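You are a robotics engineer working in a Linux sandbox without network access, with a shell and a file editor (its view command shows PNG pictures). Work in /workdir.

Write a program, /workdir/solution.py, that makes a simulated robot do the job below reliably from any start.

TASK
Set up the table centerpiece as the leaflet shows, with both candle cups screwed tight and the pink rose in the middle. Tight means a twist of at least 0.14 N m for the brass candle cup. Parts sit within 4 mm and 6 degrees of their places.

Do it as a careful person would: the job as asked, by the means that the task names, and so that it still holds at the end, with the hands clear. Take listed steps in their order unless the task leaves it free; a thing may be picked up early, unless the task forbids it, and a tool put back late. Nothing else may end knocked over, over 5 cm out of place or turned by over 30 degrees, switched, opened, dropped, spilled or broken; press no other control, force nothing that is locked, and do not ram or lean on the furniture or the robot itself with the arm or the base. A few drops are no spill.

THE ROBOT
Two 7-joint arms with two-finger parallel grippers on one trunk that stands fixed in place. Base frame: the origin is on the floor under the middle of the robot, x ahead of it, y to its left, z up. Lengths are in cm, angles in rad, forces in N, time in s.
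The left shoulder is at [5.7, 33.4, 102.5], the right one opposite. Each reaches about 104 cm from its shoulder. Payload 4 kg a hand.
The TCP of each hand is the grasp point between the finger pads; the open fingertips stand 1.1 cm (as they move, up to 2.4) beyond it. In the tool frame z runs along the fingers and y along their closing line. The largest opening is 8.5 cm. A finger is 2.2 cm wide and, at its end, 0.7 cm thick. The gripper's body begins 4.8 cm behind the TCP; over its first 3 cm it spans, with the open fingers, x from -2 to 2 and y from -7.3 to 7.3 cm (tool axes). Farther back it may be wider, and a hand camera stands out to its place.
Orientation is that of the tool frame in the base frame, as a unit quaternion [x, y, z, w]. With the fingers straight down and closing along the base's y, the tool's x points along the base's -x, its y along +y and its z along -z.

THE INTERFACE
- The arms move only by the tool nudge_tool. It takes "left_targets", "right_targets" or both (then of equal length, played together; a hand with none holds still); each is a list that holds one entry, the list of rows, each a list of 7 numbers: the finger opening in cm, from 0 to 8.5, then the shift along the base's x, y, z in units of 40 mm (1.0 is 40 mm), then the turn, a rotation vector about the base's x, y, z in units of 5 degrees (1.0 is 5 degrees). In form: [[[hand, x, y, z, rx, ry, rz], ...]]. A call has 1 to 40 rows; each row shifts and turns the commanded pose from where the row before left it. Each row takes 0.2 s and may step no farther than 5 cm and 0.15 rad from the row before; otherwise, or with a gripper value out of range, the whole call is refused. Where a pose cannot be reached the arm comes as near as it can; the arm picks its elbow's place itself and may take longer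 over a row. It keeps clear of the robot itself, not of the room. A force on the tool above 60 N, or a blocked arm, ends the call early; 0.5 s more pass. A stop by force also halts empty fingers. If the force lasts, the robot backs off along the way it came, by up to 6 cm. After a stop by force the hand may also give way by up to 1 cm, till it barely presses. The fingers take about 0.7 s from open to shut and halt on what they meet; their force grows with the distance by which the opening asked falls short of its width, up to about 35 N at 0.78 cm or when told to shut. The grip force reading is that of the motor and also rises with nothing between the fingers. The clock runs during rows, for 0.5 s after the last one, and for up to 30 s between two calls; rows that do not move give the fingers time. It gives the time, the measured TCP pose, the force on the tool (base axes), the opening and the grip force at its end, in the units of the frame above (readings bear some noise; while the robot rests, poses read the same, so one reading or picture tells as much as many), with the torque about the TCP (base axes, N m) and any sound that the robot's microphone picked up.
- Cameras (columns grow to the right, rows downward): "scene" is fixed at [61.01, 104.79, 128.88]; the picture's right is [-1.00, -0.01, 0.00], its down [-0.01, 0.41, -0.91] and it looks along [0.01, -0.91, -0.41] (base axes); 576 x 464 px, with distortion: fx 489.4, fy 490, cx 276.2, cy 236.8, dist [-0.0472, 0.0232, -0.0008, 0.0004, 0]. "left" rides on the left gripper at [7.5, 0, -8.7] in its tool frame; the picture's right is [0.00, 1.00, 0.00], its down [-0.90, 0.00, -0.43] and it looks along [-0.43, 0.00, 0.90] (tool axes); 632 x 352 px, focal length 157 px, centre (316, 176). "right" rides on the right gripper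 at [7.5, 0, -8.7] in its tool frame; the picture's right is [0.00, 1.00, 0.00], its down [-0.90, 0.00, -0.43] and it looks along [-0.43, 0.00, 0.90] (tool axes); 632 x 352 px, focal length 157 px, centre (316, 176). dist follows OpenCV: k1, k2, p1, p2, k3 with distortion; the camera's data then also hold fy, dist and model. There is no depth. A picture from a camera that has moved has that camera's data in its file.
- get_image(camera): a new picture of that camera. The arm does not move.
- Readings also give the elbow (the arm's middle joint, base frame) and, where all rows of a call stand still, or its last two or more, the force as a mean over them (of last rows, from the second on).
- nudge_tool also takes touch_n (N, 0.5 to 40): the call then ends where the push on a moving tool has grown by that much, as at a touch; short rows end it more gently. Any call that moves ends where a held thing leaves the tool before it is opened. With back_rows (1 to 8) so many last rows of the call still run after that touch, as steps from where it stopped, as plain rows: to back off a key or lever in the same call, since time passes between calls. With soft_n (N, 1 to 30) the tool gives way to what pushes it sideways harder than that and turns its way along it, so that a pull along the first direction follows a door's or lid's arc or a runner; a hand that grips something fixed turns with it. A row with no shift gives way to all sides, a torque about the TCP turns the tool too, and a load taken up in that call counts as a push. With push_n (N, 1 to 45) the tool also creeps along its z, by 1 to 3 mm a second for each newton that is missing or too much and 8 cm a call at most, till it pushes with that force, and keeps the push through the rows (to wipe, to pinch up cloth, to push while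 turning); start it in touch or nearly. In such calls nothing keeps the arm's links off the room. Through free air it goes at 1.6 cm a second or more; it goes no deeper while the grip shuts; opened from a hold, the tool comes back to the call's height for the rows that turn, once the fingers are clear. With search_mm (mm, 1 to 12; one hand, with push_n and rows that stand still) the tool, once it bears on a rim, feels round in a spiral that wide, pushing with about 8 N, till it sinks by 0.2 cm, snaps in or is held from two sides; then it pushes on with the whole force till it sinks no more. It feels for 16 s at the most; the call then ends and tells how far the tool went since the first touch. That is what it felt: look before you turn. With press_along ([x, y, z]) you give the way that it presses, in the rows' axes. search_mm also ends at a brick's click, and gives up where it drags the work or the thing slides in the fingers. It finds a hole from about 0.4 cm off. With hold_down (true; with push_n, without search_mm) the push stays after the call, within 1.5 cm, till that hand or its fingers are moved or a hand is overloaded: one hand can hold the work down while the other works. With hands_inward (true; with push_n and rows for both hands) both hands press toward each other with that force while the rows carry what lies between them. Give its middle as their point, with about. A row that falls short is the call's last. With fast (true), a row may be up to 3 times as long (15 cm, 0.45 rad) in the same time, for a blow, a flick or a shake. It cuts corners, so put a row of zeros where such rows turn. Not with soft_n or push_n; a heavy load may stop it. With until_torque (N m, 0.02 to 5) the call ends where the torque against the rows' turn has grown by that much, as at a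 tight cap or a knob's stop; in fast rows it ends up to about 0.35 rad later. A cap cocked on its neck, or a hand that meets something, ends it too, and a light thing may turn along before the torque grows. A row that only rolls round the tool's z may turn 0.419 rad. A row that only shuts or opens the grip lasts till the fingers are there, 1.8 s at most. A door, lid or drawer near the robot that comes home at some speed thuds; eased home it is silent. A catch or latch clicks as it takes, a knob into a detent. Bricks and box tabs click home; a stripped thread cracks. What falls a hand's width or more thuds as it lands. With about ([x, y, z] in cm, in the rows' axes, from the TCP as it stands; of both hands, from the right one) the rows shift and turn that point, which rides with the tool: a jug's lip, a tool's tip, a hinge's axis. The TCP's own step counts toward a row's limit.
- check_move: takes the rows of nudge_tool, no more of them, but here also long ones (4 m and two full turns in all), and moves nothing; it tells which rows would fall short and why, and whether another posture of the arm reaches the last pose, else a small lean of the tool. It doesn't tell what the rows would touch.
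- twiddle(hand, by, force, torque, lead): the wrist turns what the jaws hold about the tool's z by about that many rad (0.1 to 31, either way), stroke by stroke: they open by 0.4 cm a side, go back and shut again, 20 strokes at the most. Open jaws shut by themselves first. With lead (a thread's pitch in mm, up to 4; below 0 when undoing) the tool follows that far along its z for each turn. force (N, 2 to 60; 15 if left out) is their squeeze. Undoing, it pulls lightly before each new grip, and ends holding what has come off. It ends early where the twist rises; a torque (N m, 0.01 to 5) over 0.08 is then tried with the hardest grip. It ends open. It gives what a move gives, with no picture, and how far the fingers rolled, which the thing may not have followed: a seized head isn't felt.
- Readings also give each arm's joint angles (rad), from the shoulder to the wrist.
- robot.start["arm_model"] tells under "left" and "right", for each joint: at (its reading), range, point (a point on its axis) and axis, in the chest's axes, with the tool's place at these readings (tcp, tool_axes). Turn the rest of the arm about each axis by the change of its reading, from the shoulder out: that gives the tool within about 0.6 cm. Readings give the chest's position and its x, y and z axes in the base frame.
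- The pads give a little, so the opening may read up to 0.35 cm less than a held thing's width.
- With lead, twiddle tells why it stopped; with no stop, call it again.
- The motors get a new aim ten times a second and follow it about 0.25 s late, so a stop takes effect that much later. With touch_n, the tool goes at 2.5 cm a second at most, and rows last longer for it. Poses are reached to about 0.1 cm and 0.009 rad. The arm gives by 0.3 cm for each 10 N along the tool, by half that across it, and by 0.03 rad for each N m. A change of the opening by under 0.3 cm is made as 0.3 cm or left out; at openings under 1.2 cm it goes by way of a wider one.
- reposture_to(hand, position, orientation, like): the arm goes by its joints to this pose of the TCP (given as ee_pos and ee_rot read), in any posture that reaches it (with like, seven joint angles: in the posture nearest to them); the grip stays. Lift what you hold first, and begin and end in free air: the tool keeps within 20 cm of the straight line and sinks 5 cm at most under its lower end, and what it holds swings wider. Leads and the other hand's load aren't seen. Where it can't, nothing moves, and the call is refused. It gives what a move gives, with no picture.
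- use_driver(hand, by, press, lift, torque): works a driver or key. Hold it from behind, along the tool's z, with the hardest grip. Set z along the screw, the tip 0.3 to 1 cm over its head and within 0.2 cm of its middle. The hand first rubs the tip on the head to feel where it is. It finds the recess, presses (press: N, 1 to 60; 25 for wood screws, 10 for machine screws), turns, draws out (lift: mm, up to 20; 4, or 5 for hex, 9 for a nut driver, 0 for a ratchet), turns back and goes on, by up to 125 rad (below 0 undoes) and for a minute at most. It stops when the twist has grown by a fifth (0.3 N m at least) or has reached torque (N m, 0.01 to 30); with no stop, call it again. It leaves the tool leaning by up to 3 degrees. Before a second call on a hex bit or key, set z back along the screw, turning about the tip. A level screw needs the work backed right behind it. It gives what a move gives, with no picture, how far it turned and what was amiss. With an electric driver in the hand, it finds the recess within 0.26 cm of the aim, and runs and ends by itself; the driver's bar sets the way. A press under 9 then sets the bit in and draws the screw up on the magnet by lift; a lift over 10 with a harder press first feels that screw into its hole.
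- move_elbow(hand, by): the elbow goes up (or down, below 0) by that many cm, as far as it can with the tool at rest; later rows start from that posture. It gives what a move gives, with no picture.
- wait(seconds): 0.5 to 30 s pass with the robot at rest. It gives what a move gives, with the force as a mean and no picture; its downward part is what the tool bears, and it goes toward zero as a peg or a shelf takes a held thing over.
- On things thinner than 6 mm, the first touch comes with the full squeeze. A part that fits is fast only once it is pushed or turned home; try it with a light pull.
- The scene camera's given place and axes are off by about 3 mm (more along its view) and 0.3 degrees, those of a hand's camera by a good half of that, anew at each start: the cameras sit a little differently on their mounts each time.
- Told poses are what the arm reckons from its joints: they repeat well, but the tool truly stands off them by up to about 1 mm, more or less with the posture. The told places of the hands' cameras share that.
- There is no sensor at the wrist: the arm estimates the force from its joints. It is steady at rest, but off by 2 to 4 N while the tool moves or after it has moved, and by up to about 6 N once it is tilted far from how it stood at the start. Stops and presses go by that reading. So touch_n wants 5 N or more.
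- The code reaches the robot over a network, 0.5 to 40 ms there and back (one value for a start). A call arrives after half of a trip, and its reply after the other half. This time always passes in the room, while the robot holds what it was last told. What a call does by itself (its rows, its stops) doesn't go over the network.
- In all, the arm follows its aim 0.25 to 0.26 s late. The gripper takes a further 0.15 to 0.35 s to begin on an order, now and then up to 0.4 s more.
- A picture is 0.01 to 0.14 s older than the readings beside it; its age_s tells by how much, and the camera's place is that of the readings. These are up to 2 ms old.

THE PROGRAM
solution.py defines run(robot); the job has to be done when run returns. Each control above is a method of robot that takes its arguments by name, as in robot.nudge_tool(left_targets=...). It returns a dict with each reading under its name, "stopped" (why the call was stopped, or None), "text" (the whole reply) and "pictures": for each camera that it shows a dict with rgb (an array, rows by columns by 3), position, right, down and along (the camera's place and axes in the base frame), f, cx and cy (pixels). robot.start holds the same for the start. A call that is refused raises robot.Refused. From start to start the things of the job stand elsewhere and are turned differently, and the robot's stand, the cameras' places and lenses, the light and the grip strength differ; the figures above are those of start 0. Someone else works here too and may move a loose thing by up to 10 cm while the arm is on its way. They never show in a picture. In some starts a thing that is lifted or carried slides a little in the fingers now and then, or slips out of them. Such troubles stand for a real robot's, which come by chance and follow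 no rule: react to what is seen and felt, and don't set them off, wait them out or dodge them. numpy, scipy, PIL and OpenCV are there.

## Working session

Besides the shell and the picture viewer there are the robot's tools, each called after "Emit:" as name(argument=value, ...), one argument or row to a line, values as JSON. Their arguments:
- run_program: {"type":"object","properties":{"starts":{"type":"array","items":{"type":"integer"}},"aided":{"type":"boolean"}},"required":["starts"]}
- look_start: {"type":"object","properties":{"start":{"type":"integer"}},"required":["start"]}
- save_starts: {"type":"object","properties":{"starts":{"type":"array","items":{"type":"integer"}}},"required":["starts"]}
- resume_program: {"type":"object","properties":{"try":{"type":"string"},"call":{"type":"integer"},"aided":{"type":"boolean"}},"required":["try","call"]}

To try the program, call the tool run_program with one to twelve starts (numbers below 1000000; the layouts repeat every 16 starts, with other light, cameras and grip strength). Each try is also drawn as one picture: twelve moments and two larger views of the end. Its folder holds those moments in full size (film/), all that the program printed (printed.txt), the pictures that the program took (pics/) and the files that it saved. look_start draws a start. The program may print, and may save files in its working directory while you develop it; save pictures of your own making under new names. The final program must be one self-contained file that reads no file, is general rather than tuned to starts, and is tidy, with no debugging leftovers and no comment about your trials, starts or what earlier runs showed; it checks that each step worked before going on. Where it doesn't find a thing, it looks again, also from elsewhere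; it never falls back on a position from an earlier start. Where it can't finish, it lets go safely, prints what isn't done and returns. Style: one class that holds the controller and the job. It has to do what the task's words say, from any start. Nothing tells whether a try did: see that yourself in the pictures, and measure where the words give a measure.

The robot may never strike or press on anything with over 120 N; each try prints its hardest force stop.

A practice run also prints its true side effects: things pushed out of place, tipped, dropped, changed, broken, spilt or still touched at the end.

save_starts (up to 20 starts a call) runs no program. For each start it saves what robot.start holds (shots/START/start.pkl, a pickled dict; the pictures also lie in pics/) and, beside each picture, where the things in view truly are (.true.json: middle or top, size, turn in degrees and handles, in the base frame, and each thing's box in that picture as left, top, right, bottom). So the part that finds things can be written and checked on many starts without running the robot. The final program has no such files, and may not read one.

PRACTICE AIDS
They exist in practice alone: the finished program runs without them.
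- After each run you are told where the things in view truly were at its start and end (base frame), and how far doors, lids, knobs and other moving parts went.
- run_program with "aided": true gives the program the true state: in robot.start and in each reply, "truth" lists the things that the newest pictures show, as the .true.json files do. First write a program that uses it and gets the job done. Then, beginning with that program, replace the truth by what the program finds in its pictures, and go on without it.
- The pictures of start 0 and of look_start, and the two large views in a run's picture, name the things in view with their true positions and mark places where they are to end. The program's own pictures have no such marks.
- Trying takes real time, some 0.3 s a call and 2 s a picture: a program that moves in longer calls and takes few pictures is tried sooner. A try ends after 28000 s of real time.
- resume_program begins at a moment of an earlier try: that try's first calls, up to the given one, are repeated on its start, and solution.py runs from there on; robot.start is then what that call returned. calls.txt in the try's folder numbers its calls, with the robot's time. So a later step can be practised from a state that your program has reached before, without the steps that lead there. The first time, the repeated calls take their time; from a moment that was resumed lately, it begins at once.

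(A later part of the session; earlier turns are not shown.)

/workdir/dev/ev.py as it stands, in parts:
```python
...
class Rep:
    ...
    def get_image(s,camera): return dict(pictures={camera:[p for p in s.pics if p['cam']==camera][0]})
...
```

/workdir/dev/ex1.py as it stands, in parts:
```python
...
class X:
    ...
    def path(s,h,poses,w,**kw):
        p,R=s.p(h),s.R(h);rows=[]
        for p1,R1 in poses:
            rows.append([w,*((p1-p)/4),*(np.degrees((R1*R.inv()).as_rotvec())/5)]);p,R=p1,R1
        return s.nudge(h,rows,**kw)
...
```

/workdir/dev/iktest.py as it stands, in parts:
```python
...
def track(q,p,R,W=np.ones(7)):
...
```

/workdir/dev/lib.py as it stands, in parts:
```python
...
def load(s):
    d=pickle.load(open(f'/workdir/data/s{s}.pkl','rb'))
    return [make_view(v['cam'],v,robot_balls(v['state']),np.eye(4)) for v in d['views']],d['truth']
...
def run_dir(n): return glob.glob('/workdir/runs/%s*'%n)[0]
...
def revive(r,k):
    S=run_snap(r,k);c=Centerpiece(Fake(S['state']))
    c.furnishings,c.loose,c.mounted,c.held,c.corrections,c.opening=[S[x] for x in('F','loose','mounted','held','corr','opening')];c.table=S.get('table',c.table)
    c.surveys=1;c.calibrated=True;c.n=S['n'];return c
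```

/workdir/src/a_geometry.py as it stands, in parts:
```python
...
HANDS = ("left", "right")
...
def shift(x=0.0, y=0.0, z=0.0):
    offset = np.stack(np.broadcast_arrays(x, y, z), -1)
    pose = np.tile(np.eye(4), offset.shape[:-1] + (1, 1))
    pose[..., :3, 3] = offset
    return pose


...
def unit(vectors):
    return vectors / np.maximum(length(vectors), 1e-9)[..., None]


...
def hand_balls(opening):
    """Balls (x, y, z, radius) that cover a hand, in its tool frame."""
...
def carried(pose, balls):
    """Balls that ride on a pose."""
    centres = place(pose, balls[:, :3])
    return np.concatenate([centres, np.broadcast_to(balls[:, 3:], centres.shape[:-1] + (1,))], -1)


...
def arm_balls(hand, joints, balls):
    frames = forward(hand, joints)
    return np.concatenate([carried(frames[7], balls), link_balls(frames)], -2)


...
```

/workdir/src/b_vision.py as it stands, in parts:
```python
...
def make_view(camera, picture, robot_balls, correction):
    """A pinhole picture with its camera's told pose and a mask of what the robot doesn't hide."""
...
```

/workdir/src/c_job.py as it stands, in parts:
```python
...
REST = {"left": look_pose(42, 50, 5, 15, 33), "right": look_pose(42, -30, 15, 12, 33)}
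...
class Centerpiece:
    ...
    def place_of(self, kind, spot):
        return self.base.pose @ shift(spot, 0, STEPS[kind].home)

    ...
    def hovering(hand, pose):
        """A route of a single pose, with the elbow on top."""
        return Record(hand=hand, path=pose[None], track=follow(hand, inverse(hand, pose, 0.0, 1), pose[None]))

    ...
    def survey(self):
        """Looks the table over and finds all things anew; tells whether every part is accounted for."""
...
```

Emit:
resume_program(
  try="074_start333",
  call=171,
  aided=true,
)

```text
start 333: the program ran to its end; ended at 327 s after 3 calls; force stops 0; side effects: cp cup1 is still touched; picture: runs/079_start333/film.png
truly, at the start (base frame, cm): centerpiece base middle [66.2, 10.1, 76.2], turned -132.0 degrees; glass tube vase middle [97.4, 23.2, 78.4], turned 130.0 degrees; white silk rose middle [32.4, 1.8, 75.1], turned 149.0 degrees; glass tube vase middle [73.9, 32.2, 78.4], turned -10.0 degrees; pink silk rose middle [52.6, -21.7, 74.9], turned 102.0 degrees; glass tube vase middle [74.5, 1.7, 78.4], turned -136.0 degrees; white silk rose middle [43.5, -3.8, 83.4], turned -55.0 degrees; red taper candle middle [91.5, 31.6, 82.7], turned -127.0 degrees; red taper candle middle [53.6, -13.6, 82.7], turned -134.0 degrees; brass candle cup middle [58.9, 22.0, 75.8], turned 3.0 degrees; brass candle cup middle [45.4, 15.7, 75.8], turned -70.0 degrees; rose holder middle [46.1, -6.3, 75.8], turned -134.0 degrees
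truly, at the end (base frame, cm): centerpiece base middle [65.6, 10.3, 76.2], turned -135.0 degrees; glass tube vase middle [97.4, 23.2, 78.4], turned 130.0 degrees; white silk rose middle [32.4, 1.8, 75.1], turned 149.0 degrees; glass tube vase middle [73.9, 32.2, 78.4], turned -10.0 degrees; pink silk rose middle [52.6, -21.7, 74.9], turned 102.0 degrees; glass tube vase middle [74.5, 1.7, 78.4], turned -136.0 degrees; white silk rose middle [43.5, -3.8, 83.4], turned -55.0 degrees; red taper candle middle [91.5, 31.6, 82.7], turned -127.0 degrees; brass candle cup middle [76.5, 21.3, 79.5], turned 60.0 degrees; brass candle cup middle [56.2, -1.4, 79.5], turned -63.0 degrees; rose holder middle [46.1, -6.3, 75.8], turned -134.0 degrees; centerpiece leaflet middle [89.8, -5.9, 87.3], turned -127.0 degrees; vase holder middle [83.1, 38.0, 75.8], turned -127.0 degrees
{'stopped': "stopped in row 7 (right hand): the force on the tool changed by as much as was asked; the commanded pose now lies on the row's line, as far along as the tool got", 'right_ee_pos': [56.18, -1.35, 81.5], 'right_ee_rot': [0.915, 0.404, 0.001, 0.003], 'right_ft_force': [2.9, -1.1, -1.5], 'right_width': 2.91}
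centerpiece base [65.6, 10.3, 76.2] -135.0 0
brass candle cup [76.5, 21.3, 79.5] 60.0 0
brass candle cup [56.2, -1.4, 79.5] -63.0 0
```

```bash
cd /workdir; cp dev/final_v4.py solution.py
```

```text
(no output)
```

```bash
cd /workdir/dev; ls ../runs/074_start333/pics | tail -n 4; cat ../runs/074_start333/pics/$(ls ../runs/074_start333/pics | tail -n 4 | grep json | head -1) | head -c 900; echo; grep -n -A22 '^def make_view' ../src/b_vision.py; grep -n -B1 -A6 '^def pose_of' ../src/*.py
```

```text
993_right.json
993_right.png
997_left.json
997_left.png
{"position": [45.55, -17.64, 109.34], "right": [0.4945, -0.8691, -0.0044], "down": [-0.851, -0.4852, 0.2008], "along": [-0.1767, -0.0955, -0.9797], "f": 157.2, "cx": 316.0, "cy": 176.0, "age_s": 0.11}
27:def make_view(camera, picture, robot_balls, correction):
28-    """A pinhole picture with its camera's told pose and a mask of what the robot doesn't hide."""
29-    lens = np.array([[picture["f"], 0, picture["cx"] - 0.5],
30-                     [0, picture.get("fy", picture["f"]), picture["cy"] - 0.5], [0, 0, 1]])
31-    rgb = np.asarray(picture["rgb"], np.float32)
32-    height, width = rgb.shape[:2]
33-    if picture.get("dist") is not None:
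34-        maps = cv2.initUndistortRectifyMap(lens, np.asarray(picture["dist"], float), None, lens,
35-                                           (width, height), cv2.CV_32FC1)
36-        rgb = cv2.remap(rgb, *maps, cv2.INTER_CUBIC, borderMode=cv2.BORDER_REPLICATE).clip(0, 255)
37-    told = shift(*picture["position"])
38-    told[:3, :3] = Rotation.from_matrix(np.stack([picture[k] for k in ("right", "down", "along")], 1)).as_matrix()
39-    told = told @ correction
40-    balls = robot_balls[length(robot_balls[:, :3] - told[:3, 3]) > robot_balls[:, 3] + 0.5]
41-    view = Record(camera=camera, told=told, pose=told, lens=lens, size=(width, height), balls=balls, maps={})
42-    free = ~behind_robot(view, told[:3, 3] + 90 * unit(pixel_rays(view)))
43-    view.free = cv2.resize(free.astype(np.uint8), view.size, interpolation=cv2.INTER_NEAREST) > 0
44-    view.colour = balance(rgb, view.free)
45-    return view
46-
47-
48-def pixel_rays(view):
49-    """The rays of unit depth through every fourth pixel, in base axes."""
../src/b_vision.py-7-
../src/b_vision.py:8:def pose_of(state, hand):
../src/b_vision.py-9-    pose = shift(*state[hand + "_ee_pos"])
../src/b_vision.py-10-    pose[:3, :3] = Rotation.from_quat(state[hand + "_ee_rot"]).as_matrix()
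../src/b_vision.py-11-    return pose
../src/b_vision.py-12-
../src/b_vision.py-13-
../src/b_vision.py-14-def balance(rgb, usable):
```

```bash
cd /workdir/dev; cat > leans.py <<'E'
# rose leans in the surveys of a run without tracer: leans.py run snaprun
from lib import *
import json,re
d=run_dir(sys.argv[1]);fs=sorted(glob.glob(d+'/pics/*.png'),key=lambda f:int(os.path.basename(f).split('_')[0]))
s=''.join(os.path.basename(f).split('_')[1][0] for f in fs)
CAM=np.eye(4);CAM[:3,:3]=Rotation.from_matrix(np.array([[0,1,0],[-.9,0,-.43],[-.43,0,.9]]).T).as_matrix();CAM[:3,3]=[7.5,0,-8.7]
def view(f,c):
    p=json.load(open(f[:-3]+'json'));p['rgb']=cv2.imread(f)[...,::-1];cam=f.split('_')[-1][:-4]
    T=shift(*p['position']);T[:3,:3]=np.stack([p[k] for k in('right','down','along')],1)
    b=carried(T@np.linalg.inv(CAM),hand_balls(4 if c.calibrated else 8.5)) if cam!='scene' else np.concatenate([arm_balls(h,c.hovering(h,REST[h]).track[0],hand_balls(4)) for h in HANDS])
    return make_view(cam,p,b,c.corrections[cam])
c=revive(sys.argv[2],9999);full=dict(c.mounted);c.calibrated=False;c.corrections={k:np.eye(4) for k in c.corrections};c.mounted={}
class C(Centerpiece):
    def sits(s,k,spot,v):
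        import lib
        p=s.mounted[k,spot];p.done=False;r=super().sits(k,spot,v)
        if k=='rose':
            o=np.linalg.inv(s.place_of(k,spot))@p.pose;print('   rose',spot,r,'lean %.1f'%np.degrees(np.arccos(o[2,2])),'dir',unit(p.pose[:2,2]),'foot',(p.pose[:2,3]-s.place_of(k,spot)[:2,3]),'sup %.2f'%p.support)
        return r
c.__class__=C
for i,m in enumerate(re.finditer('r{4,5}l{6,8}s',s)):
    c.tour=lambda:[view(f,c) for f in fs[m.start():m.end()]]
    if i==1: continue
    if i: c.mounted=dict(full)
    print(i,c.survey(),flush=True)
E
python leans.py 074_start333 075_start333
```

```text
0 True
   rose -7.0 False lean 0.0 dir [0.98 0.21] foot [0. 0.] sup 0.09
   rose 0.0 True lean 3.5 dir [0.99 0.13] foot [0.05 0.09] sup 0.76
   rose 7.0 True lean 4.4 dir [ 0.69 -0.73] foot [0.05 0.23] sup 0.73
2 True
   rose -7.0 True lean 6.5 dir [ 0.95 -0.3 ] foot [-0.3   0.19] sup 0.69
   rose 0.0 True lean 3.6 dir [0.98 0.22] foot [ 0.04 -0.  ] sup 0.76
   rose 7.0 True lean 4.4 dir [ 0.65 -0.76] foot [0.06 0.25] sup 0.70
3 True
   rose -7.0 True lean 6.4 dir [-0.94  0.35] foot [ 0.39 -0.26] sup 0.68
   rose 0.0 True lean 3.7 dir [0.99 0.13] foot [0.03 0.11] sup 0.79
   rose 7.0 True lean 4.4 dir [ 0.67 -0.74] foot [0.05 0.23] sup 0.73
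4 True
   rose -7.0 True lean 6.4 dir [ 0.5  -0.87] foot [-0.17  0.32] sup 0.65
   rose 0.0 True lean 3.6 dir [0.98 0.19] foot [0.05 0.03] sup 0.77
   rose 7.0 True lean 4.5 dir [ 0.67 -0.75] foot [0.08 0.26] sup 0.76
5 True
   rose -7.0 True lean 4.6 dir [0.06 1.  ] foot [ 0.04 -0.15] sup 0.71
   rose 0.0 True lean 3.7 dir [0.98 0.19] foot [0.05 0.02] sup 0.79
   rose 7.0 True lean 4.3 dir [ 0.67 -0.74] foot [0.06 0.2 ] sup 0.73
6 True
   rose -7.0 True lean 6.6 dir [ 0.31 -0.95] foot [-0.1   0.39] sup 0.71
   rose 0.0 True lean 3.5 dir [0.99 0.16] foot [0.04 0.07] sup 0.80
   rose 7.0 True lean 4.3 dir [ 0.72 -0.69] foot [0.02 0.16] sup 0.70
7 True
   rose -7.0 True lean 2.6 dir [ 1.   -0.09] foot [ 0.18 -0.14] sup 0.64
   rose 0.0 True lean 3.7 dir [0.99 0.15] foot [0.04 0.07] sup 0.75
   rose 7.0 True lean 4.3 dir [ 0.69 -0.73] foot [0.07 0.2 ] sup 0.70
8 True
```

```bash
cd /workdir/dev; cat > seat.py <<'E'
import glob,re
for d in sorted(glob.glob('/workdir/runs/0[67]*_start*')):
    try: L=open(d+'/log.txt').read().split('\n')
    except OSError: continue
    ch=None;out=[]
    for i,l in enumerate(L):
        if '< choose' in l: ch=l
        if '< tube_offset' in l:
            s=next((x for x in L[i:i+25] if '< sits' in x),None)
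            if not s: continue
            m=re.search(r'choose (\w+) rose@\[([^]]*)\] t([\d.]+).*-> (\S+) h(\S+) t(\S+)',ch)
            off=re.search(r'tube_offset \[([^]]*)\]',l)[1]
            z=float(m[2].split()[2]);lean=float(re.search(r'\] t([\d.]+)',s)[1])
            out.append('%s%s%s h%s t%s %s%.1f'%('RE ' if z>84 and float(m[3])<10 else '',m[1][0],m[4],m[5],m[6],'*' if lean>5 else '',lean))
    if out: print(d[-12:],' | '.join(out))
E
python seat.py
```

```text
060_start202 r7.0 h8.6 t84 *6.7 | l-7.0 h10.5 t94 3.1 | l0.0 h12.0 t84 2.4 | RE l7.0 h12.0 t84 4.0
060_start203 r0.0 h12.0 t84 3.3 | l7.0 h12.0 t84 3.1 | r-7.0 h12.0 t84 3.8
060_start204 r0.0 h12.1 t84 4.5 | l7.0 h12.0 t84 2.8 | l-7.0 h12.0 t84 2.6
060_start211 r0.0 h8.5 t84 4.9 | l-7.0 h12.0 t84 3.1 | r7.0 h12.0 t84 3.3 | RE l0.0 h12.0 t84 2.8
064_start211 r-7.0 h6.9 t84 *6.8 | RE r-7.0 h12.0 t84 2.7 | RE l7.0 h12.0 t84 *6.4 | RE l7.0 h12.0 t84 1.9
065_start202 RE l-7.0 h12.0 t84 4.3
066_start211 r7.0 h6.9 t84 *6.6 | RE r7.0 h12.0 t84 2.9
067_start100 r7.0 h12.0 t84 *6.4 | RE r7.0 h12.0 t84 3.3 | l-7.0 h12.0 t84 *6.4 | RE l-7.0 h12.0 t84 *6.0 | RE l-7.0 h12.0 t84 3.1 | l0.0 h12.0 t84 2.5
067_start107 r0.0 h12.0 t72 2.7 | l7.0 h12.0 t84 2.7 | r-7.0 h12.0 t84 *5.2 | RE r-7.0 h12.0 t84 2.6
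067_start203 r0.0 h12.0 t84 *5.4 | RE r0.0 h12.0 t84 3.0 | l7.0 h12.0 t84 *6.9 | RE l7.0 h12.0 t84 3.3 | r-7.0 h12.0 t84 4.1
067_start213 r-7.0 h12.0 t84 2.7 | l7.0 h12.0 t84 3.7 | l0.0 h12.0 t84 2.9 | RE l-7.0 h12.0 t84 4.6
067_start214 r7.0 h10.5 t84 3.2 | r-7.0 h12.0 t84 4.5 | r0.0 h12.0 t84 *5.6 | RE l0.0 h12.0 t84 2.6
067_start215 r-7.0 h12.0 t72 *5.1 | RE r-7.0 h12.0 t84 3.8 | l7.0 h12.8 t94 4.5 | l0.0 h12.0 t84 4.3
067_start218 r7.0 h8.6 t84 *6.7 | RE r7.0 h12.0 t84 2.9 | l-7.0 h10.5 t94 3.2 | l0.0 h12.0 t84 1.9
067_start220 r0.0 h12.1 t84 3.1 | l7.0 h12.0 t84 3.4 | l-7.0 h12.0 t84 3.7
067_start221 r-7.0 h12.8 t84 2.5 | r0.0 h12.8 t84 3.3 | r7.0 h12.0 t72 3.3
067_start222 l7.0 h12.0 t84 2.8 | l-7.0 h12.0 t84 2.8 | l0.0 h12.0 t94 3.6
070_start306 l-7.0 h12.8 t84 *6.3 | RE r-7.0 h12.0 t84 2.2 | l7.0 h12.0 t84 3.2 | l0.0 h12.0 t84 2.5
070_start314 l7.0 h10.5 t94 4.0 | r0.0 h12.0 t84 3.2 | r-7.0 h8.6 t84 *6.6 | RE r-7.0 h12.0 t72 2.9
075_start323 r0.0 h8.5 t84 4.6 | l7.0 h12.0 t84 3.5 | r-7.0 h12.0 t84 4.2 | RE l0.0 h12.0 t84 2.0
075_start333 r7.0 h12.8 t84 2.4 | r0.0 h12.8 t84 2.8 | r-7.0 h12.0 t72 3.7
```

```bash
cd /workdir; n=$(grep -n '! screw' runs/075_start323/log.txt | head -1 | cut -d: -f1); sed -n "$((n-40)),$((n+12))p" runs/075_start323/log.txt | grep -v ' pic ' | cut -c1-210; grep -n -A14 '> tighten' runs/075_start323/log.txt | cut -c1-200; grep -h -i -E 'search_mm' runs/*/log.txt | cut -c1-330
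```

```text
 275.8 #146   < sight cup@[48.37 12.32 75.86] t0.0 ERR[ 0.07 -0.08  0.06] 0.0 sup0.96 cpu0.1
 276.9 #147   . r 2  [48.4  12.43 82.61] w4.83 F [-0.3 -0.8 -1. ] T [ 0.02 -0.18  0.07]  
 279.4 #148   . r 10 {'touch_n': 9} [48.41 12.29 78.01] w4.83 F [ 0.3 -1.2 -0.2] T [ 0.16 -0.14  0.01]  
 280.9 #149   . r 2  [48.4  12.31 78.02] w2.97 F [ 0.  -1.1 -0.9] T [ 0.31 -0.06  0.  ]  
 282.6 #150   . r 6  [48.39 12.26 82.01] w2.97 F [-0.3 -0.5 -2.1] T [-0.02 -0.2   0.  ]  
 283.9 #151   . r 4  [48.41 12.33 87.06] w2.97 F [ 0.4  0.2 -2.9] T [-0.18 -0.14 -0.05]  
 283.9 #151  > route_for_held 
 283.9 #151  < route_for_held -15.5 c0.4 arc180 cpu0.8
 283.9 #151  > mount 
 286.6 #152   . r 7  [54.57  1.2  88.91] w2.97 F [ 0.9 -0.5 -2.3] T [-0.02  0.02  0.02]  
 286.6 #152   > watch 
 288.1 #153    . l 2  [ 41.89  50.1  111.96] w4.83 F [ 0.4 -0.6 -2.4] T [ 0.09 -0.09  0.08]  
 289.9 #154    . l reposture_to  [47.4  44.97 99.4 ] w4.83 F [-1.1  0.1 -1.1] T [-0.16 -0.21 -0.05]  
 291.8 #155    . l reposture_to  [49.52 36.96 89.94] w4.83 F [-0.9 -0.1 -0.8] T [-0.06 -0.17  0.23]  
 293.7 #156    . l reposture_to  [50.62 28.05 86.02] w4.83 F [-0.8  0.5 -2. ] T [-0.16 -0.15  0.05]  
 295.6 #157    . l reposture_to  [52.53 21.36 87.93] w4.83 F [-3.3 -0.5 -2.6] T [-0.12 -0.39  0.53]  
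 296.3 #158    . l 1  [52.51 21.36 87.9 ] w4.83 F [-3.3 -0.4 -2.9] T [-0.19 -0.42  0.52]  
 296.3 #158   < watch True cpu0.5
 296.3 #158   > gauge 
 296.3 #161   < gauge True cup@[54.56  1.24 85.12] t0.2 ERR[-0.04 -0.06  0.12] -0.8 sup0.87 h4.2 t0 | base@[65.82 11.88 76.23] t0.0 ERR[ 0.12 -0.12  0.03] -0.4 sup0.91 cpu1.8
 299.3 #162   . r 2 {'touch_n': 9} [54.57  1.25 87.14] w2.97 F [ 0.8 -1.4 -2.6] T [ 0.13 -0.08  0.1 ]  
 300.6 #163   . r 4 {'touch_n': 9} [54.63  1.23 85.24] w2.97 F [ 0.2 -1.4 -3.5] T [ 0.15 -0.13  0.  ]  
 300.6 #163   > gauge 
 300.6 #166   < gauge False cup@[54.61  1.19 81.42] t0.3 ERR[ 0.01 -0.01  0.02] -0.7 sup0.91 h4.3 t0 | base@[65.82 11.89 76.23] t0.0 ERR[ 0.12 -0.11  0.03] -0.4 sup0.90 cpu0.4
 304.8 #167   . r 18 {'touch_n': 9} [55.31  0.82 84.22] w2.97 F [-0.2 -0.2 -0.9] T [-0.04 -0.11  0.05] stopped in row 16 (right hand): the force on the tool change 
 305.7 #168   . r 2  [55.2   0.77 84.69] w2.97 F [-1.6 -0.9 -1.5] T [ 0.08 -0.41 -0.08]  
 306.6 #169   . r 2 {'touch_n': 9} [54.59  1.23 84.77] w2.97 F [ 0.  -1.3 -1.9] T [ 0.12 -0.2   0.03]  
 309.5 #170   . r 14 {'touch_n': 9} [54.55  1.23 83.75] w2.97 F [-1.  -0.7 -1.4] T [ 0.01 -0.28  0.01] stopped in row 12 (right hand): the force on the tool change 
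 309.5 #170   > screw 
 316.0 #171    . r 30 {'until_torque': 0.6} [54.55  1.29 83.68] w2.97 F [ 0.   1.2 -3. ] T [ 0.28 -0.14  0.09]  
 317.3 #172    . r 2  [54.54  1.22 83.68] w4.23 F [-0.2 -0.8  0.3] T [ 0.13 -0.02  0.09]  
 324.0 #173    . r 30  [54.58  1.3  83.9 ] w4.23 F [ 0.1 -0.6 -0.7] T [-0.01 -0.19 -0.02]  
 325.5 #174    . r 2  [54.57  1.28 83.91] w0.00 F [ 1.  -2.2  0.3] T [ 0.17 -0.06 -0.01]  
 326.3 #175    . r 30 {'until_torque': 0.6} [54.56  1.27 83.94] w0.00 F [-0.5  0.2  0.4] T [-0.12 -0.29  0.08] stopped in row 3 (right hand): the held thing left the tool; 
 326.3 #175   ! screw RuntimeError('the fingers have lost their place on the cup') 
 326.3 #175   > let_go 
 327.9 #176    . r 2  [54.54  1.29 83.92] w4.79 F [-0.2 -1.3 -0.8] T [ 0.04 -0.26  0.12]  
 329.6 #177    . r 6  [54.61  1.21 89.93] w4.79 F [-0.3 -1.9 -1.1] T [ 0.19 -0.24 -0.07]  
 330.5 #178    . r 2  [54.54  1.24 94.9 ] w4.79 F [-0.2 -0.9 -1.6] T [ 0.07 -0.02  0.03]  
 330.5 #178  ! mount RuntimeError('the fingers have lost their place on the cup') 
 330.5 #178  > survey 
 336.0 #179   . l 25  [ 41.96  49.91 107.02] w4.83 F [ 0.9 -1.3 -0.4] T [ 0.37 -0.12 -0.02]  
 339.2 #180   . r 13  [ 42.99 -17.31 104.94] w4.79 F [ 1.  -0.4 -1. ] T [ 0.17 -0.18  0.07]  
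 342.4 #183   . r 8  [ 57.14 -19.38  99.05] w4.79 F [-0.1 -0.4 -0.2] T [ 0.05 -0.27  0.07]  
 345.8 #186   . r 9  [55.09 -1.24 98.93] w4.79 F [ 0.3 -1.5 -0.6] T [ 0.2  -0.33  0.19]  
276: 391.5 #224  > tighten 
277- 413.4 #225   . l 24  [54.68  1.17 89.38] w4.83 F [-0.3 -1.3  0. ] T [0.15 0.04 0.14]  
278- 416.9 #226   . l 15 {'touch_n': 9} [54.73  1.22 82.06] w4.83 F [-0.4 -1.   0.3] T [ 0.2   0.1  -0.04]  
279- 418.4 #227   . l 2  [54.72  1.2  82.08] w2.87 F [-0.4 -1.5  0.2] T [ 0.11  0.13 -0.03]  
280- 418.4 #227   > screw 
281- 424.9 #228    . l 30 {'until_torque': 0.6} [54.57  1.14 82.01] w2.87 F [-3.   2.5 -0.4] T [ 0.08 -0.09  0.22]  
282- 426.7 #229    . l 2  [54.57  1.15 82.01] w4.20 F [ 0.5 -0.8 -0.4] T [ 0.08 -0.1   0.15]  
283- 433.2 #230    . l 30  [54.8   1.06 82.28] w4.20 F [-0.1 -1.8 -0.7] T [ 0.38  0.15 -0.04]  
284- 434.5 #231    . l 2  [54.81  1.07 82.29] w2.83 F [-0.1 -1.8 -0.7] T [ 0.36  0.15 -0.02]  
285- 441.0 #232    . l 30 {'until_torque': 0.6} [54.58  1.14 82.24] w2.83 F [-3.6  0.8 -0.2] T [ 0.22 -0.09  0.1 ]  
286- 442.7 #233    . l 2  [54.58  1.15 82.24] w4.20 F [-0.1 -1.  -1.8] T [ 0.29 -0.14  0.02]  
287- 449.2 #234    . l 30  [54.76  1.11 82.21] w4.20 F [ 0.8 -2.4 -0.2] T [ 0.25  0.17 -0.14]  
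288- 450.8 #235    . l 2  [54.75  1.1  82.21] w2.83 F [ 0.6 -2.4 -0.1] T [ 0.24  0.16 -0.14]  
289- 457.7 #236    . l 30 {'until_torque': 0.6} [54.64  1.1  82.17] w2.83 F [-2.6  1.2 -1. ] T [ 0.14 -0.1   0.06]  
290- 459.0 #237    . l 2  [54.6   0.92 82.26] w4.20 F [-0.2 -1.1 -1.3] T [ 0.09 -0.06 -0.05]  
 132.0 #70   . l 2 {'push_n': 9, 'search_mm': 6} [74.25 36.39 81.95] w2.89 F [-1.1 -1.6 12.6] T [-0.22  0.3   0.04]  
 227.9 #135   . r 2 {'push_n': 9, 'search_mm': 6} [56.95 -2.59 81.98] w2.83 F [-0.4  1.1  0.4] T [0.06 0.1  0.14] stopped in row 2 (right hand): it sank and bears again, or i 
 643.1 #348   . l 2 {'push_n': 9, 'search_mm': 6} [77.31 20.75 81.27] w2.92 F [-6.1 -9.   8.2] T [ 0.07  0.1  -0.02]  
 339.8 #179   . r 2 {'push_n': 9, 'search_mm': 6} [54.55 -3.34 81.98] w2.83 F [ 0.3 -0.5  1.1] T [ 0.14  0.06 -0.06] stopped in row 2 (right hand): it sank and bears again, or i 
 138.2 #84   . r 2 {'push_n': 9, 'search_mm': 6} [53.36 -6.06 82.01] w2.95 F [0.1 0.5 0.6] T [0.14 0.16 0.1 ] stopped in row 2 (right hand): it sank and bears again, or i 
 303.5 #163   . r 2 {'push_n': 9, 'search_mm': 6} [55.82 -1.32 81.97] w2.96 F [-0.4 -0.1  0.8] T [ 0.06 -0.23  0.11] stopped in row 2 (right hand): it sank and bears again, or i 
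 150.8 #95   . l 2 {'push_n': 9, 'search_mm': 6} [75.07 22.98 82.24] w2.87 F [0.2 0.7 0.4] T [-0.2   0.08  0.09] stopped in row 2 (left hand): it sank and bears again, or is 
```

```bash
cd /workdir; for f in $(grep -l search_mm runs/*/log.txt); do if grep search_mm $f | grep -v -q sank; then echo $f; n=$(grep -n search_mm $f | grep -v sank | head -1 | cut -d: -f1); sed -n "$((n-8)),$((n+12))p" $f | grep -v ' pic ' | cut -c1-200; fi; done
```

```text
runs/055_start100/log.txt
 105.8 #65   < gauge False cup@[75.4  37.02 81.47] t0.1 ERR[ 0.1  -0.08 -0.03] 0.1 sup0.68 h3.1 t48 | base@[64.42 26.17 76.24] t0.0 ERR[ 0.12 -0.03  0.04] -0.0 sup0.85 cpu0.5
 110.5 #66   . l 18 {'touch_n': 9} [75.18 35.81 82.49] w2.89 F [-0.4 -2.2  4.6] T [-0.08  0.63  0.14] stopped in row 18 (left hand): the force on the tool changed 
 111.4 #67   . l 2  [75.08 35.85 82.93] w2.89 F [ 0.2 -1.8  1.3] T [0.02 0.46 0.07]  
 112.3 #68   . l 2 {'touch_n': 9} [74.61 36.26 83.1 ] w2.89 F [ 0.7 -1.9  2.4] T [-0.13  0.56  0.21]  
 114.7 #69   . l 15 {'touch_n': 9} [74.62 36.35 82.31] w2.89 F [-1.5 -2.7  2.5] T [-0.26  0.46 -0.14] stopped in row 10 (left hand): the force on the tool changed 
 132.0 #70   . l 2 {'push_n': 9, 'search_mm': 6} [74.25 36.39 81.95] w2.89 F [-1.1 -1.6 12.6] T [-0.22  0.3   0.04]  
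 132.0 #70   > screw 
 135.6 #71    . l 15 {'until_torque': 0.6} [74.27 37.92 81.93] w2.89 F [-5.1  0.6 12.2] T [-0.2   0.24  0.  ]  
 137.3 #72    . l 2  [74.27 37.91 81.93] w4.22 F [-4.3  1.8  4.3] T [-0.27  0.17  0.05]  
 140.9 #73    . l 15  [74.26 36.55 81.75] w4.22 F [-1.6  0.8  9.1] T [-0.22  0.26 -0.24]  
 142.6 #74    . l 2  [74.25 36.41 81.88] w2.93 F [ 0.1 -0.9 11.5] T [-0.32  0.41 -0.21]  
 146.3 #75    . l 15 {'until_torque': 0.6} [74.25 37.91 81.86] w2.89 F [-3.7  0.  12.2] T [-0.19 -0.15  0.01]  
 148.1 #76    . l 2  [74.25 37.9  81.86] w4.22 F [-3.   2.4  2.9] T [-0.31 -0.06 -0.06]  
 151.7 #77    . l 15  [74.27 36.63 81.77] w4.26 F [-1.5  0.8  8.3] T [-0.11  0.25 -0.54]  
 153.2 #78    . l 2  [74.31 36.49 81.89] w2.96 F [-1.5 -1.9 10.5] T [-0.07  0.36 -0.33]  
 156.8 #79    . l 15 {'until_torque': 0.6} [74.3  37.87 81.85] w2.93 F [-1.2 -2.4 11.3] T [-0.37 -0.08 -0.15]  
 158.5 #80    . l 2  [74.31 37.86 81.85] w4.26 F [-2.9  2.   1.4] T [-0.46 -0.09 -0.13]  
 162.0 #81    . l 15  [74.07 36.79 81.69] w4.29 F [-2.9  2.3  9.2] T [-0.35  0.2  -0.44]  
runs/055_start111/log.txt
 617.3 #343   < gauge False cup@[78.9  19.39 81.58] t0.1 ERR[ 0.   -0.01  0.18] 0.1 sup0.72 h2.9 t76 | base@[67.98  8.34 76.24] t0.0 ERR[ 0.08 -0.06  0.04] 0.2 sup0.76 cpu0.5
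 621.7 #344   . l 19 {'touch_n': 9} [77.26 19.63 81.85] w2.96 F [-4.2  1.7  2.2] T [0.27 0.34 0.08] stopped in row 17 (left hand): the force on the tool changed 
 622.6 #345   . l 2  [77.21 19.72 82.41] w2.96 F [-4.9  0.6  0.2] T [0.31 0.17 0.02]  
 623.5 #346   . l 2 {'touch_n': 9} [77.84 20.3  82.26] w2.96 F [-4.6  1.3 -0.1] T [0.16 0.19 0.01]  
 625.8 #347   . l 13 {'touch_n': 9} [77.76 20.32 81.63] w2.96 F [-4.6  0.6 -0.4] T [0.2  0.26 0.15] stopped in row 9 (left hand): the force on the tool changed  
 643.1 #348   . l 2 {'push_n': 9, 'search_mm': 6} [77.31 20.75 81.27] w2.92 F [-6.1 -9.   8.2] T [ 0.07  0.1  -0.02]  
 643.1 #348   > screw 
 644.6 #349    . l 5 {'until_torque': 0.6} [77.86 21.31 81.23] w2.92 F [ -8.1 -10.9   7.2] T [-0.18  0.25  0.36]  
 646.5 #350    . l 2  [77.86 21.28 81.23] w4.20 F [-4.3  0.3  0.1] T [0.1  0.19 0.47]  
 648.1 #351    . l 5  [77.23 21.77 81.05] w4.33 F [-8.9 -0.8  9. ] T [0.13 0.43 0.01]  
 648.8 #352    . l 1  [77.41 21.37 81.06] w4.24 F [-4.9  3.3  6.2] T [ 0.16  0.45 -0.01]  
 650.1 #353    . l 2  [77.19 21.   81.13] w2.88 F [-8.7  0.7  6.5] T [-0.19  0.24 -0.06]  
 651.9 #354    . l 6 {'until_torque': 0.6} [77.9  21.47 81.11] w2.88 F [-13.1   1.3   4.6] T [-0.29  0.42  0.15]  
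 653.6 #355    . l 2  [77.9  21.48 81.11] w4.20 F [-3.1  1.9 -1.4] T [-0.11  0.29  0.29]  
 655.3 #356    . l 6  [77.6  20.96 81.01] w4.20 F [-5.   1.7  3. ] T [0.01 0.25 0.18]  
 657.2 #357    . l 2  [77.62 21.02 81.03] w4.07 F [-3.7  1.2  5.7] T [0.32 0.43 0.23]  
 658.9 #358    . l 6 {'until_torque': 0.6} [78.26 21.29 81.05] w4.07 F [ 0.7 -0.1  1.6] T [-0.07  0.13  0.48]  
 661.2 #359    . l 2  [78.27 21.29 81.09] w4.16 F [-3.8  0.5  0.2] T [0.04 0.25 0.42]  
```

```bash
cd /workdir; cat > solution.py <<'E'
def run(robot):
    def show(s, tag):
        r = robot.get_image(camera="left")
        print(tag, s["right_ee_pos"], s["right_ft_force"], (s["stopped"] or "")[:20],
              [([round(float(x), 2) for x in u["centre"]], u["yaw"], u["tilt"]) for u in r["truth"] if "cup" in u["name"] or "base" in u["name"]])
    show(robot.start, "start")
    for force in (13, 16, 20):
        show(robot.nudge_tool(right_targets=[[[0, 0, 0, -0.15 / 4, 0, 0, 0]] * 9], touch_n=force), force)
E
echo
```

```text
(no output)
```

Emit:
resume_program(
  try="074_start333",
  call=158,
  aided=true,
)

```text
start 333: the program ran to its end; ended at 301 s after 7 calls; force stops 0; side effects: cp cup1 is still touched; picture: runs/080_start333/film.png
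truly, at the start (base frame, cm): centerpiece base middle [66.2, 10.1, 76.2], turned -132.0 degrees; glass tube vase middle [97.4, 23.2, 78.4], turned 130.0 degrees; white silk rose middle [32.4, 1.8, 75.1], turned 149.0 degrees; glass tube vase middle [73.9, 32.2, 78.4], turned -10.0 degrees; pink silk rose middle [52.6, -21.7, 74.9], turned 102.0 degrees; glass tube vase middle [74.5, 1.7, 78.4], turned -136.0 degrees; white silk rose middle [43.5, -3.8, 83.4], turned -55.0 degrees; red taper candle middle [91.5, 31.6, 82.7], turned -127.0 degrees; red taper candle middle [53.6, -13.6, 82.7], turned -134.0 degrees; brass candle cup middle [58.9, 22.0, 75.8], turned 3.0 degrees; brass candle cup middle [45.4, 15.7, 75.8], turned -70.0 degrees; rose holder middle [46.1, -6.3, 75.8], turned -134.0 degrees
truly, at the end (base frame, cm): centerpiece base middle [66.2, 10.1, 76.2], turned -132.0 degrees; glass tube vase middle [97.4, 23.2, 78.4], turned 130.0 degrees; white silk rose middle [32.4, 1.8, 75.1], turned 149.0 degrees; glass tube vase middle [73.9, 32.2, 78.4], turned -10.0 degrees; pink silk rose middle [52.6, -21.7, 74.9], turned 102.0 degrees; glass tube vase middle [74.5, 1.7, 78.4], turned -136.0 degrees; white silk rose middle [43.5, -3.8, 83.4], turned -55.0 degrees; red taper candle middle [91.5, 31.6, 82.7], turned -127.0 degrees; red taper candle middle [53.6, -13.6, 82.7], turned -134.0 degrees; brass candle cup middle [76.7, 21.6, 79.5], turned 63.0 degrees; brass candle cup middle [55.8, -1.3, 79.8], turned -70.0 degrees; rose holder middle [46.1, -6.3, 75.8], turned -134.0 degrees; centerpiece leaflet middle [89.8, -5.9, 87.3], turned -127.0 degrees; vase holder middle [83.1, 38.0, 75.8], turned -127.0 degrees
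start [55.84, -1.29, 82.29] [0.9, -1.8, -3.2] stopped in row 5 (ri [([66.2, 10.1, 76.2], -132.0, 0), ([76.7, 21.5, 79.5], 63.0, 0), ([55.9, -1.3, 80.2], -70.0, 2)]
13 [55.77, -1.34, 82.01] [-1.7, -3.9, -0.3] stopped in row 8 (ri [([66.2, 10.1, 76.2], -132.0, 0), ([76.7, 21.6, 79.5], 63.0, 0), ([55.8, -1.3, 79.8], -70.0, 0)]
16 [55.77, -1.34, 82.01] [-1.7, -2.4, -0.6] stopped in row 8 (ri [([66.2, 10.1, 76.2], -132.0, 0), ([76.7, 21.6, 79.5], 63.0, 0), ([55.8, -1.3, 79.8], -70.0, 0)]
20 [55.78, -1.33, 81.97] [-1.1, -2.3, 0.0] stopped in row 9 (ri [([66.2, 10.1, 76.2], -132.0, 0), ([76.7, 21.6, 79.5], 63.0, 0), ([55.8, -1.3, 79.8], -70.0, 0)]
```

```bash
cd /workdir; cp dev/final_v4.py solution.py
```

```text
(no output)
```

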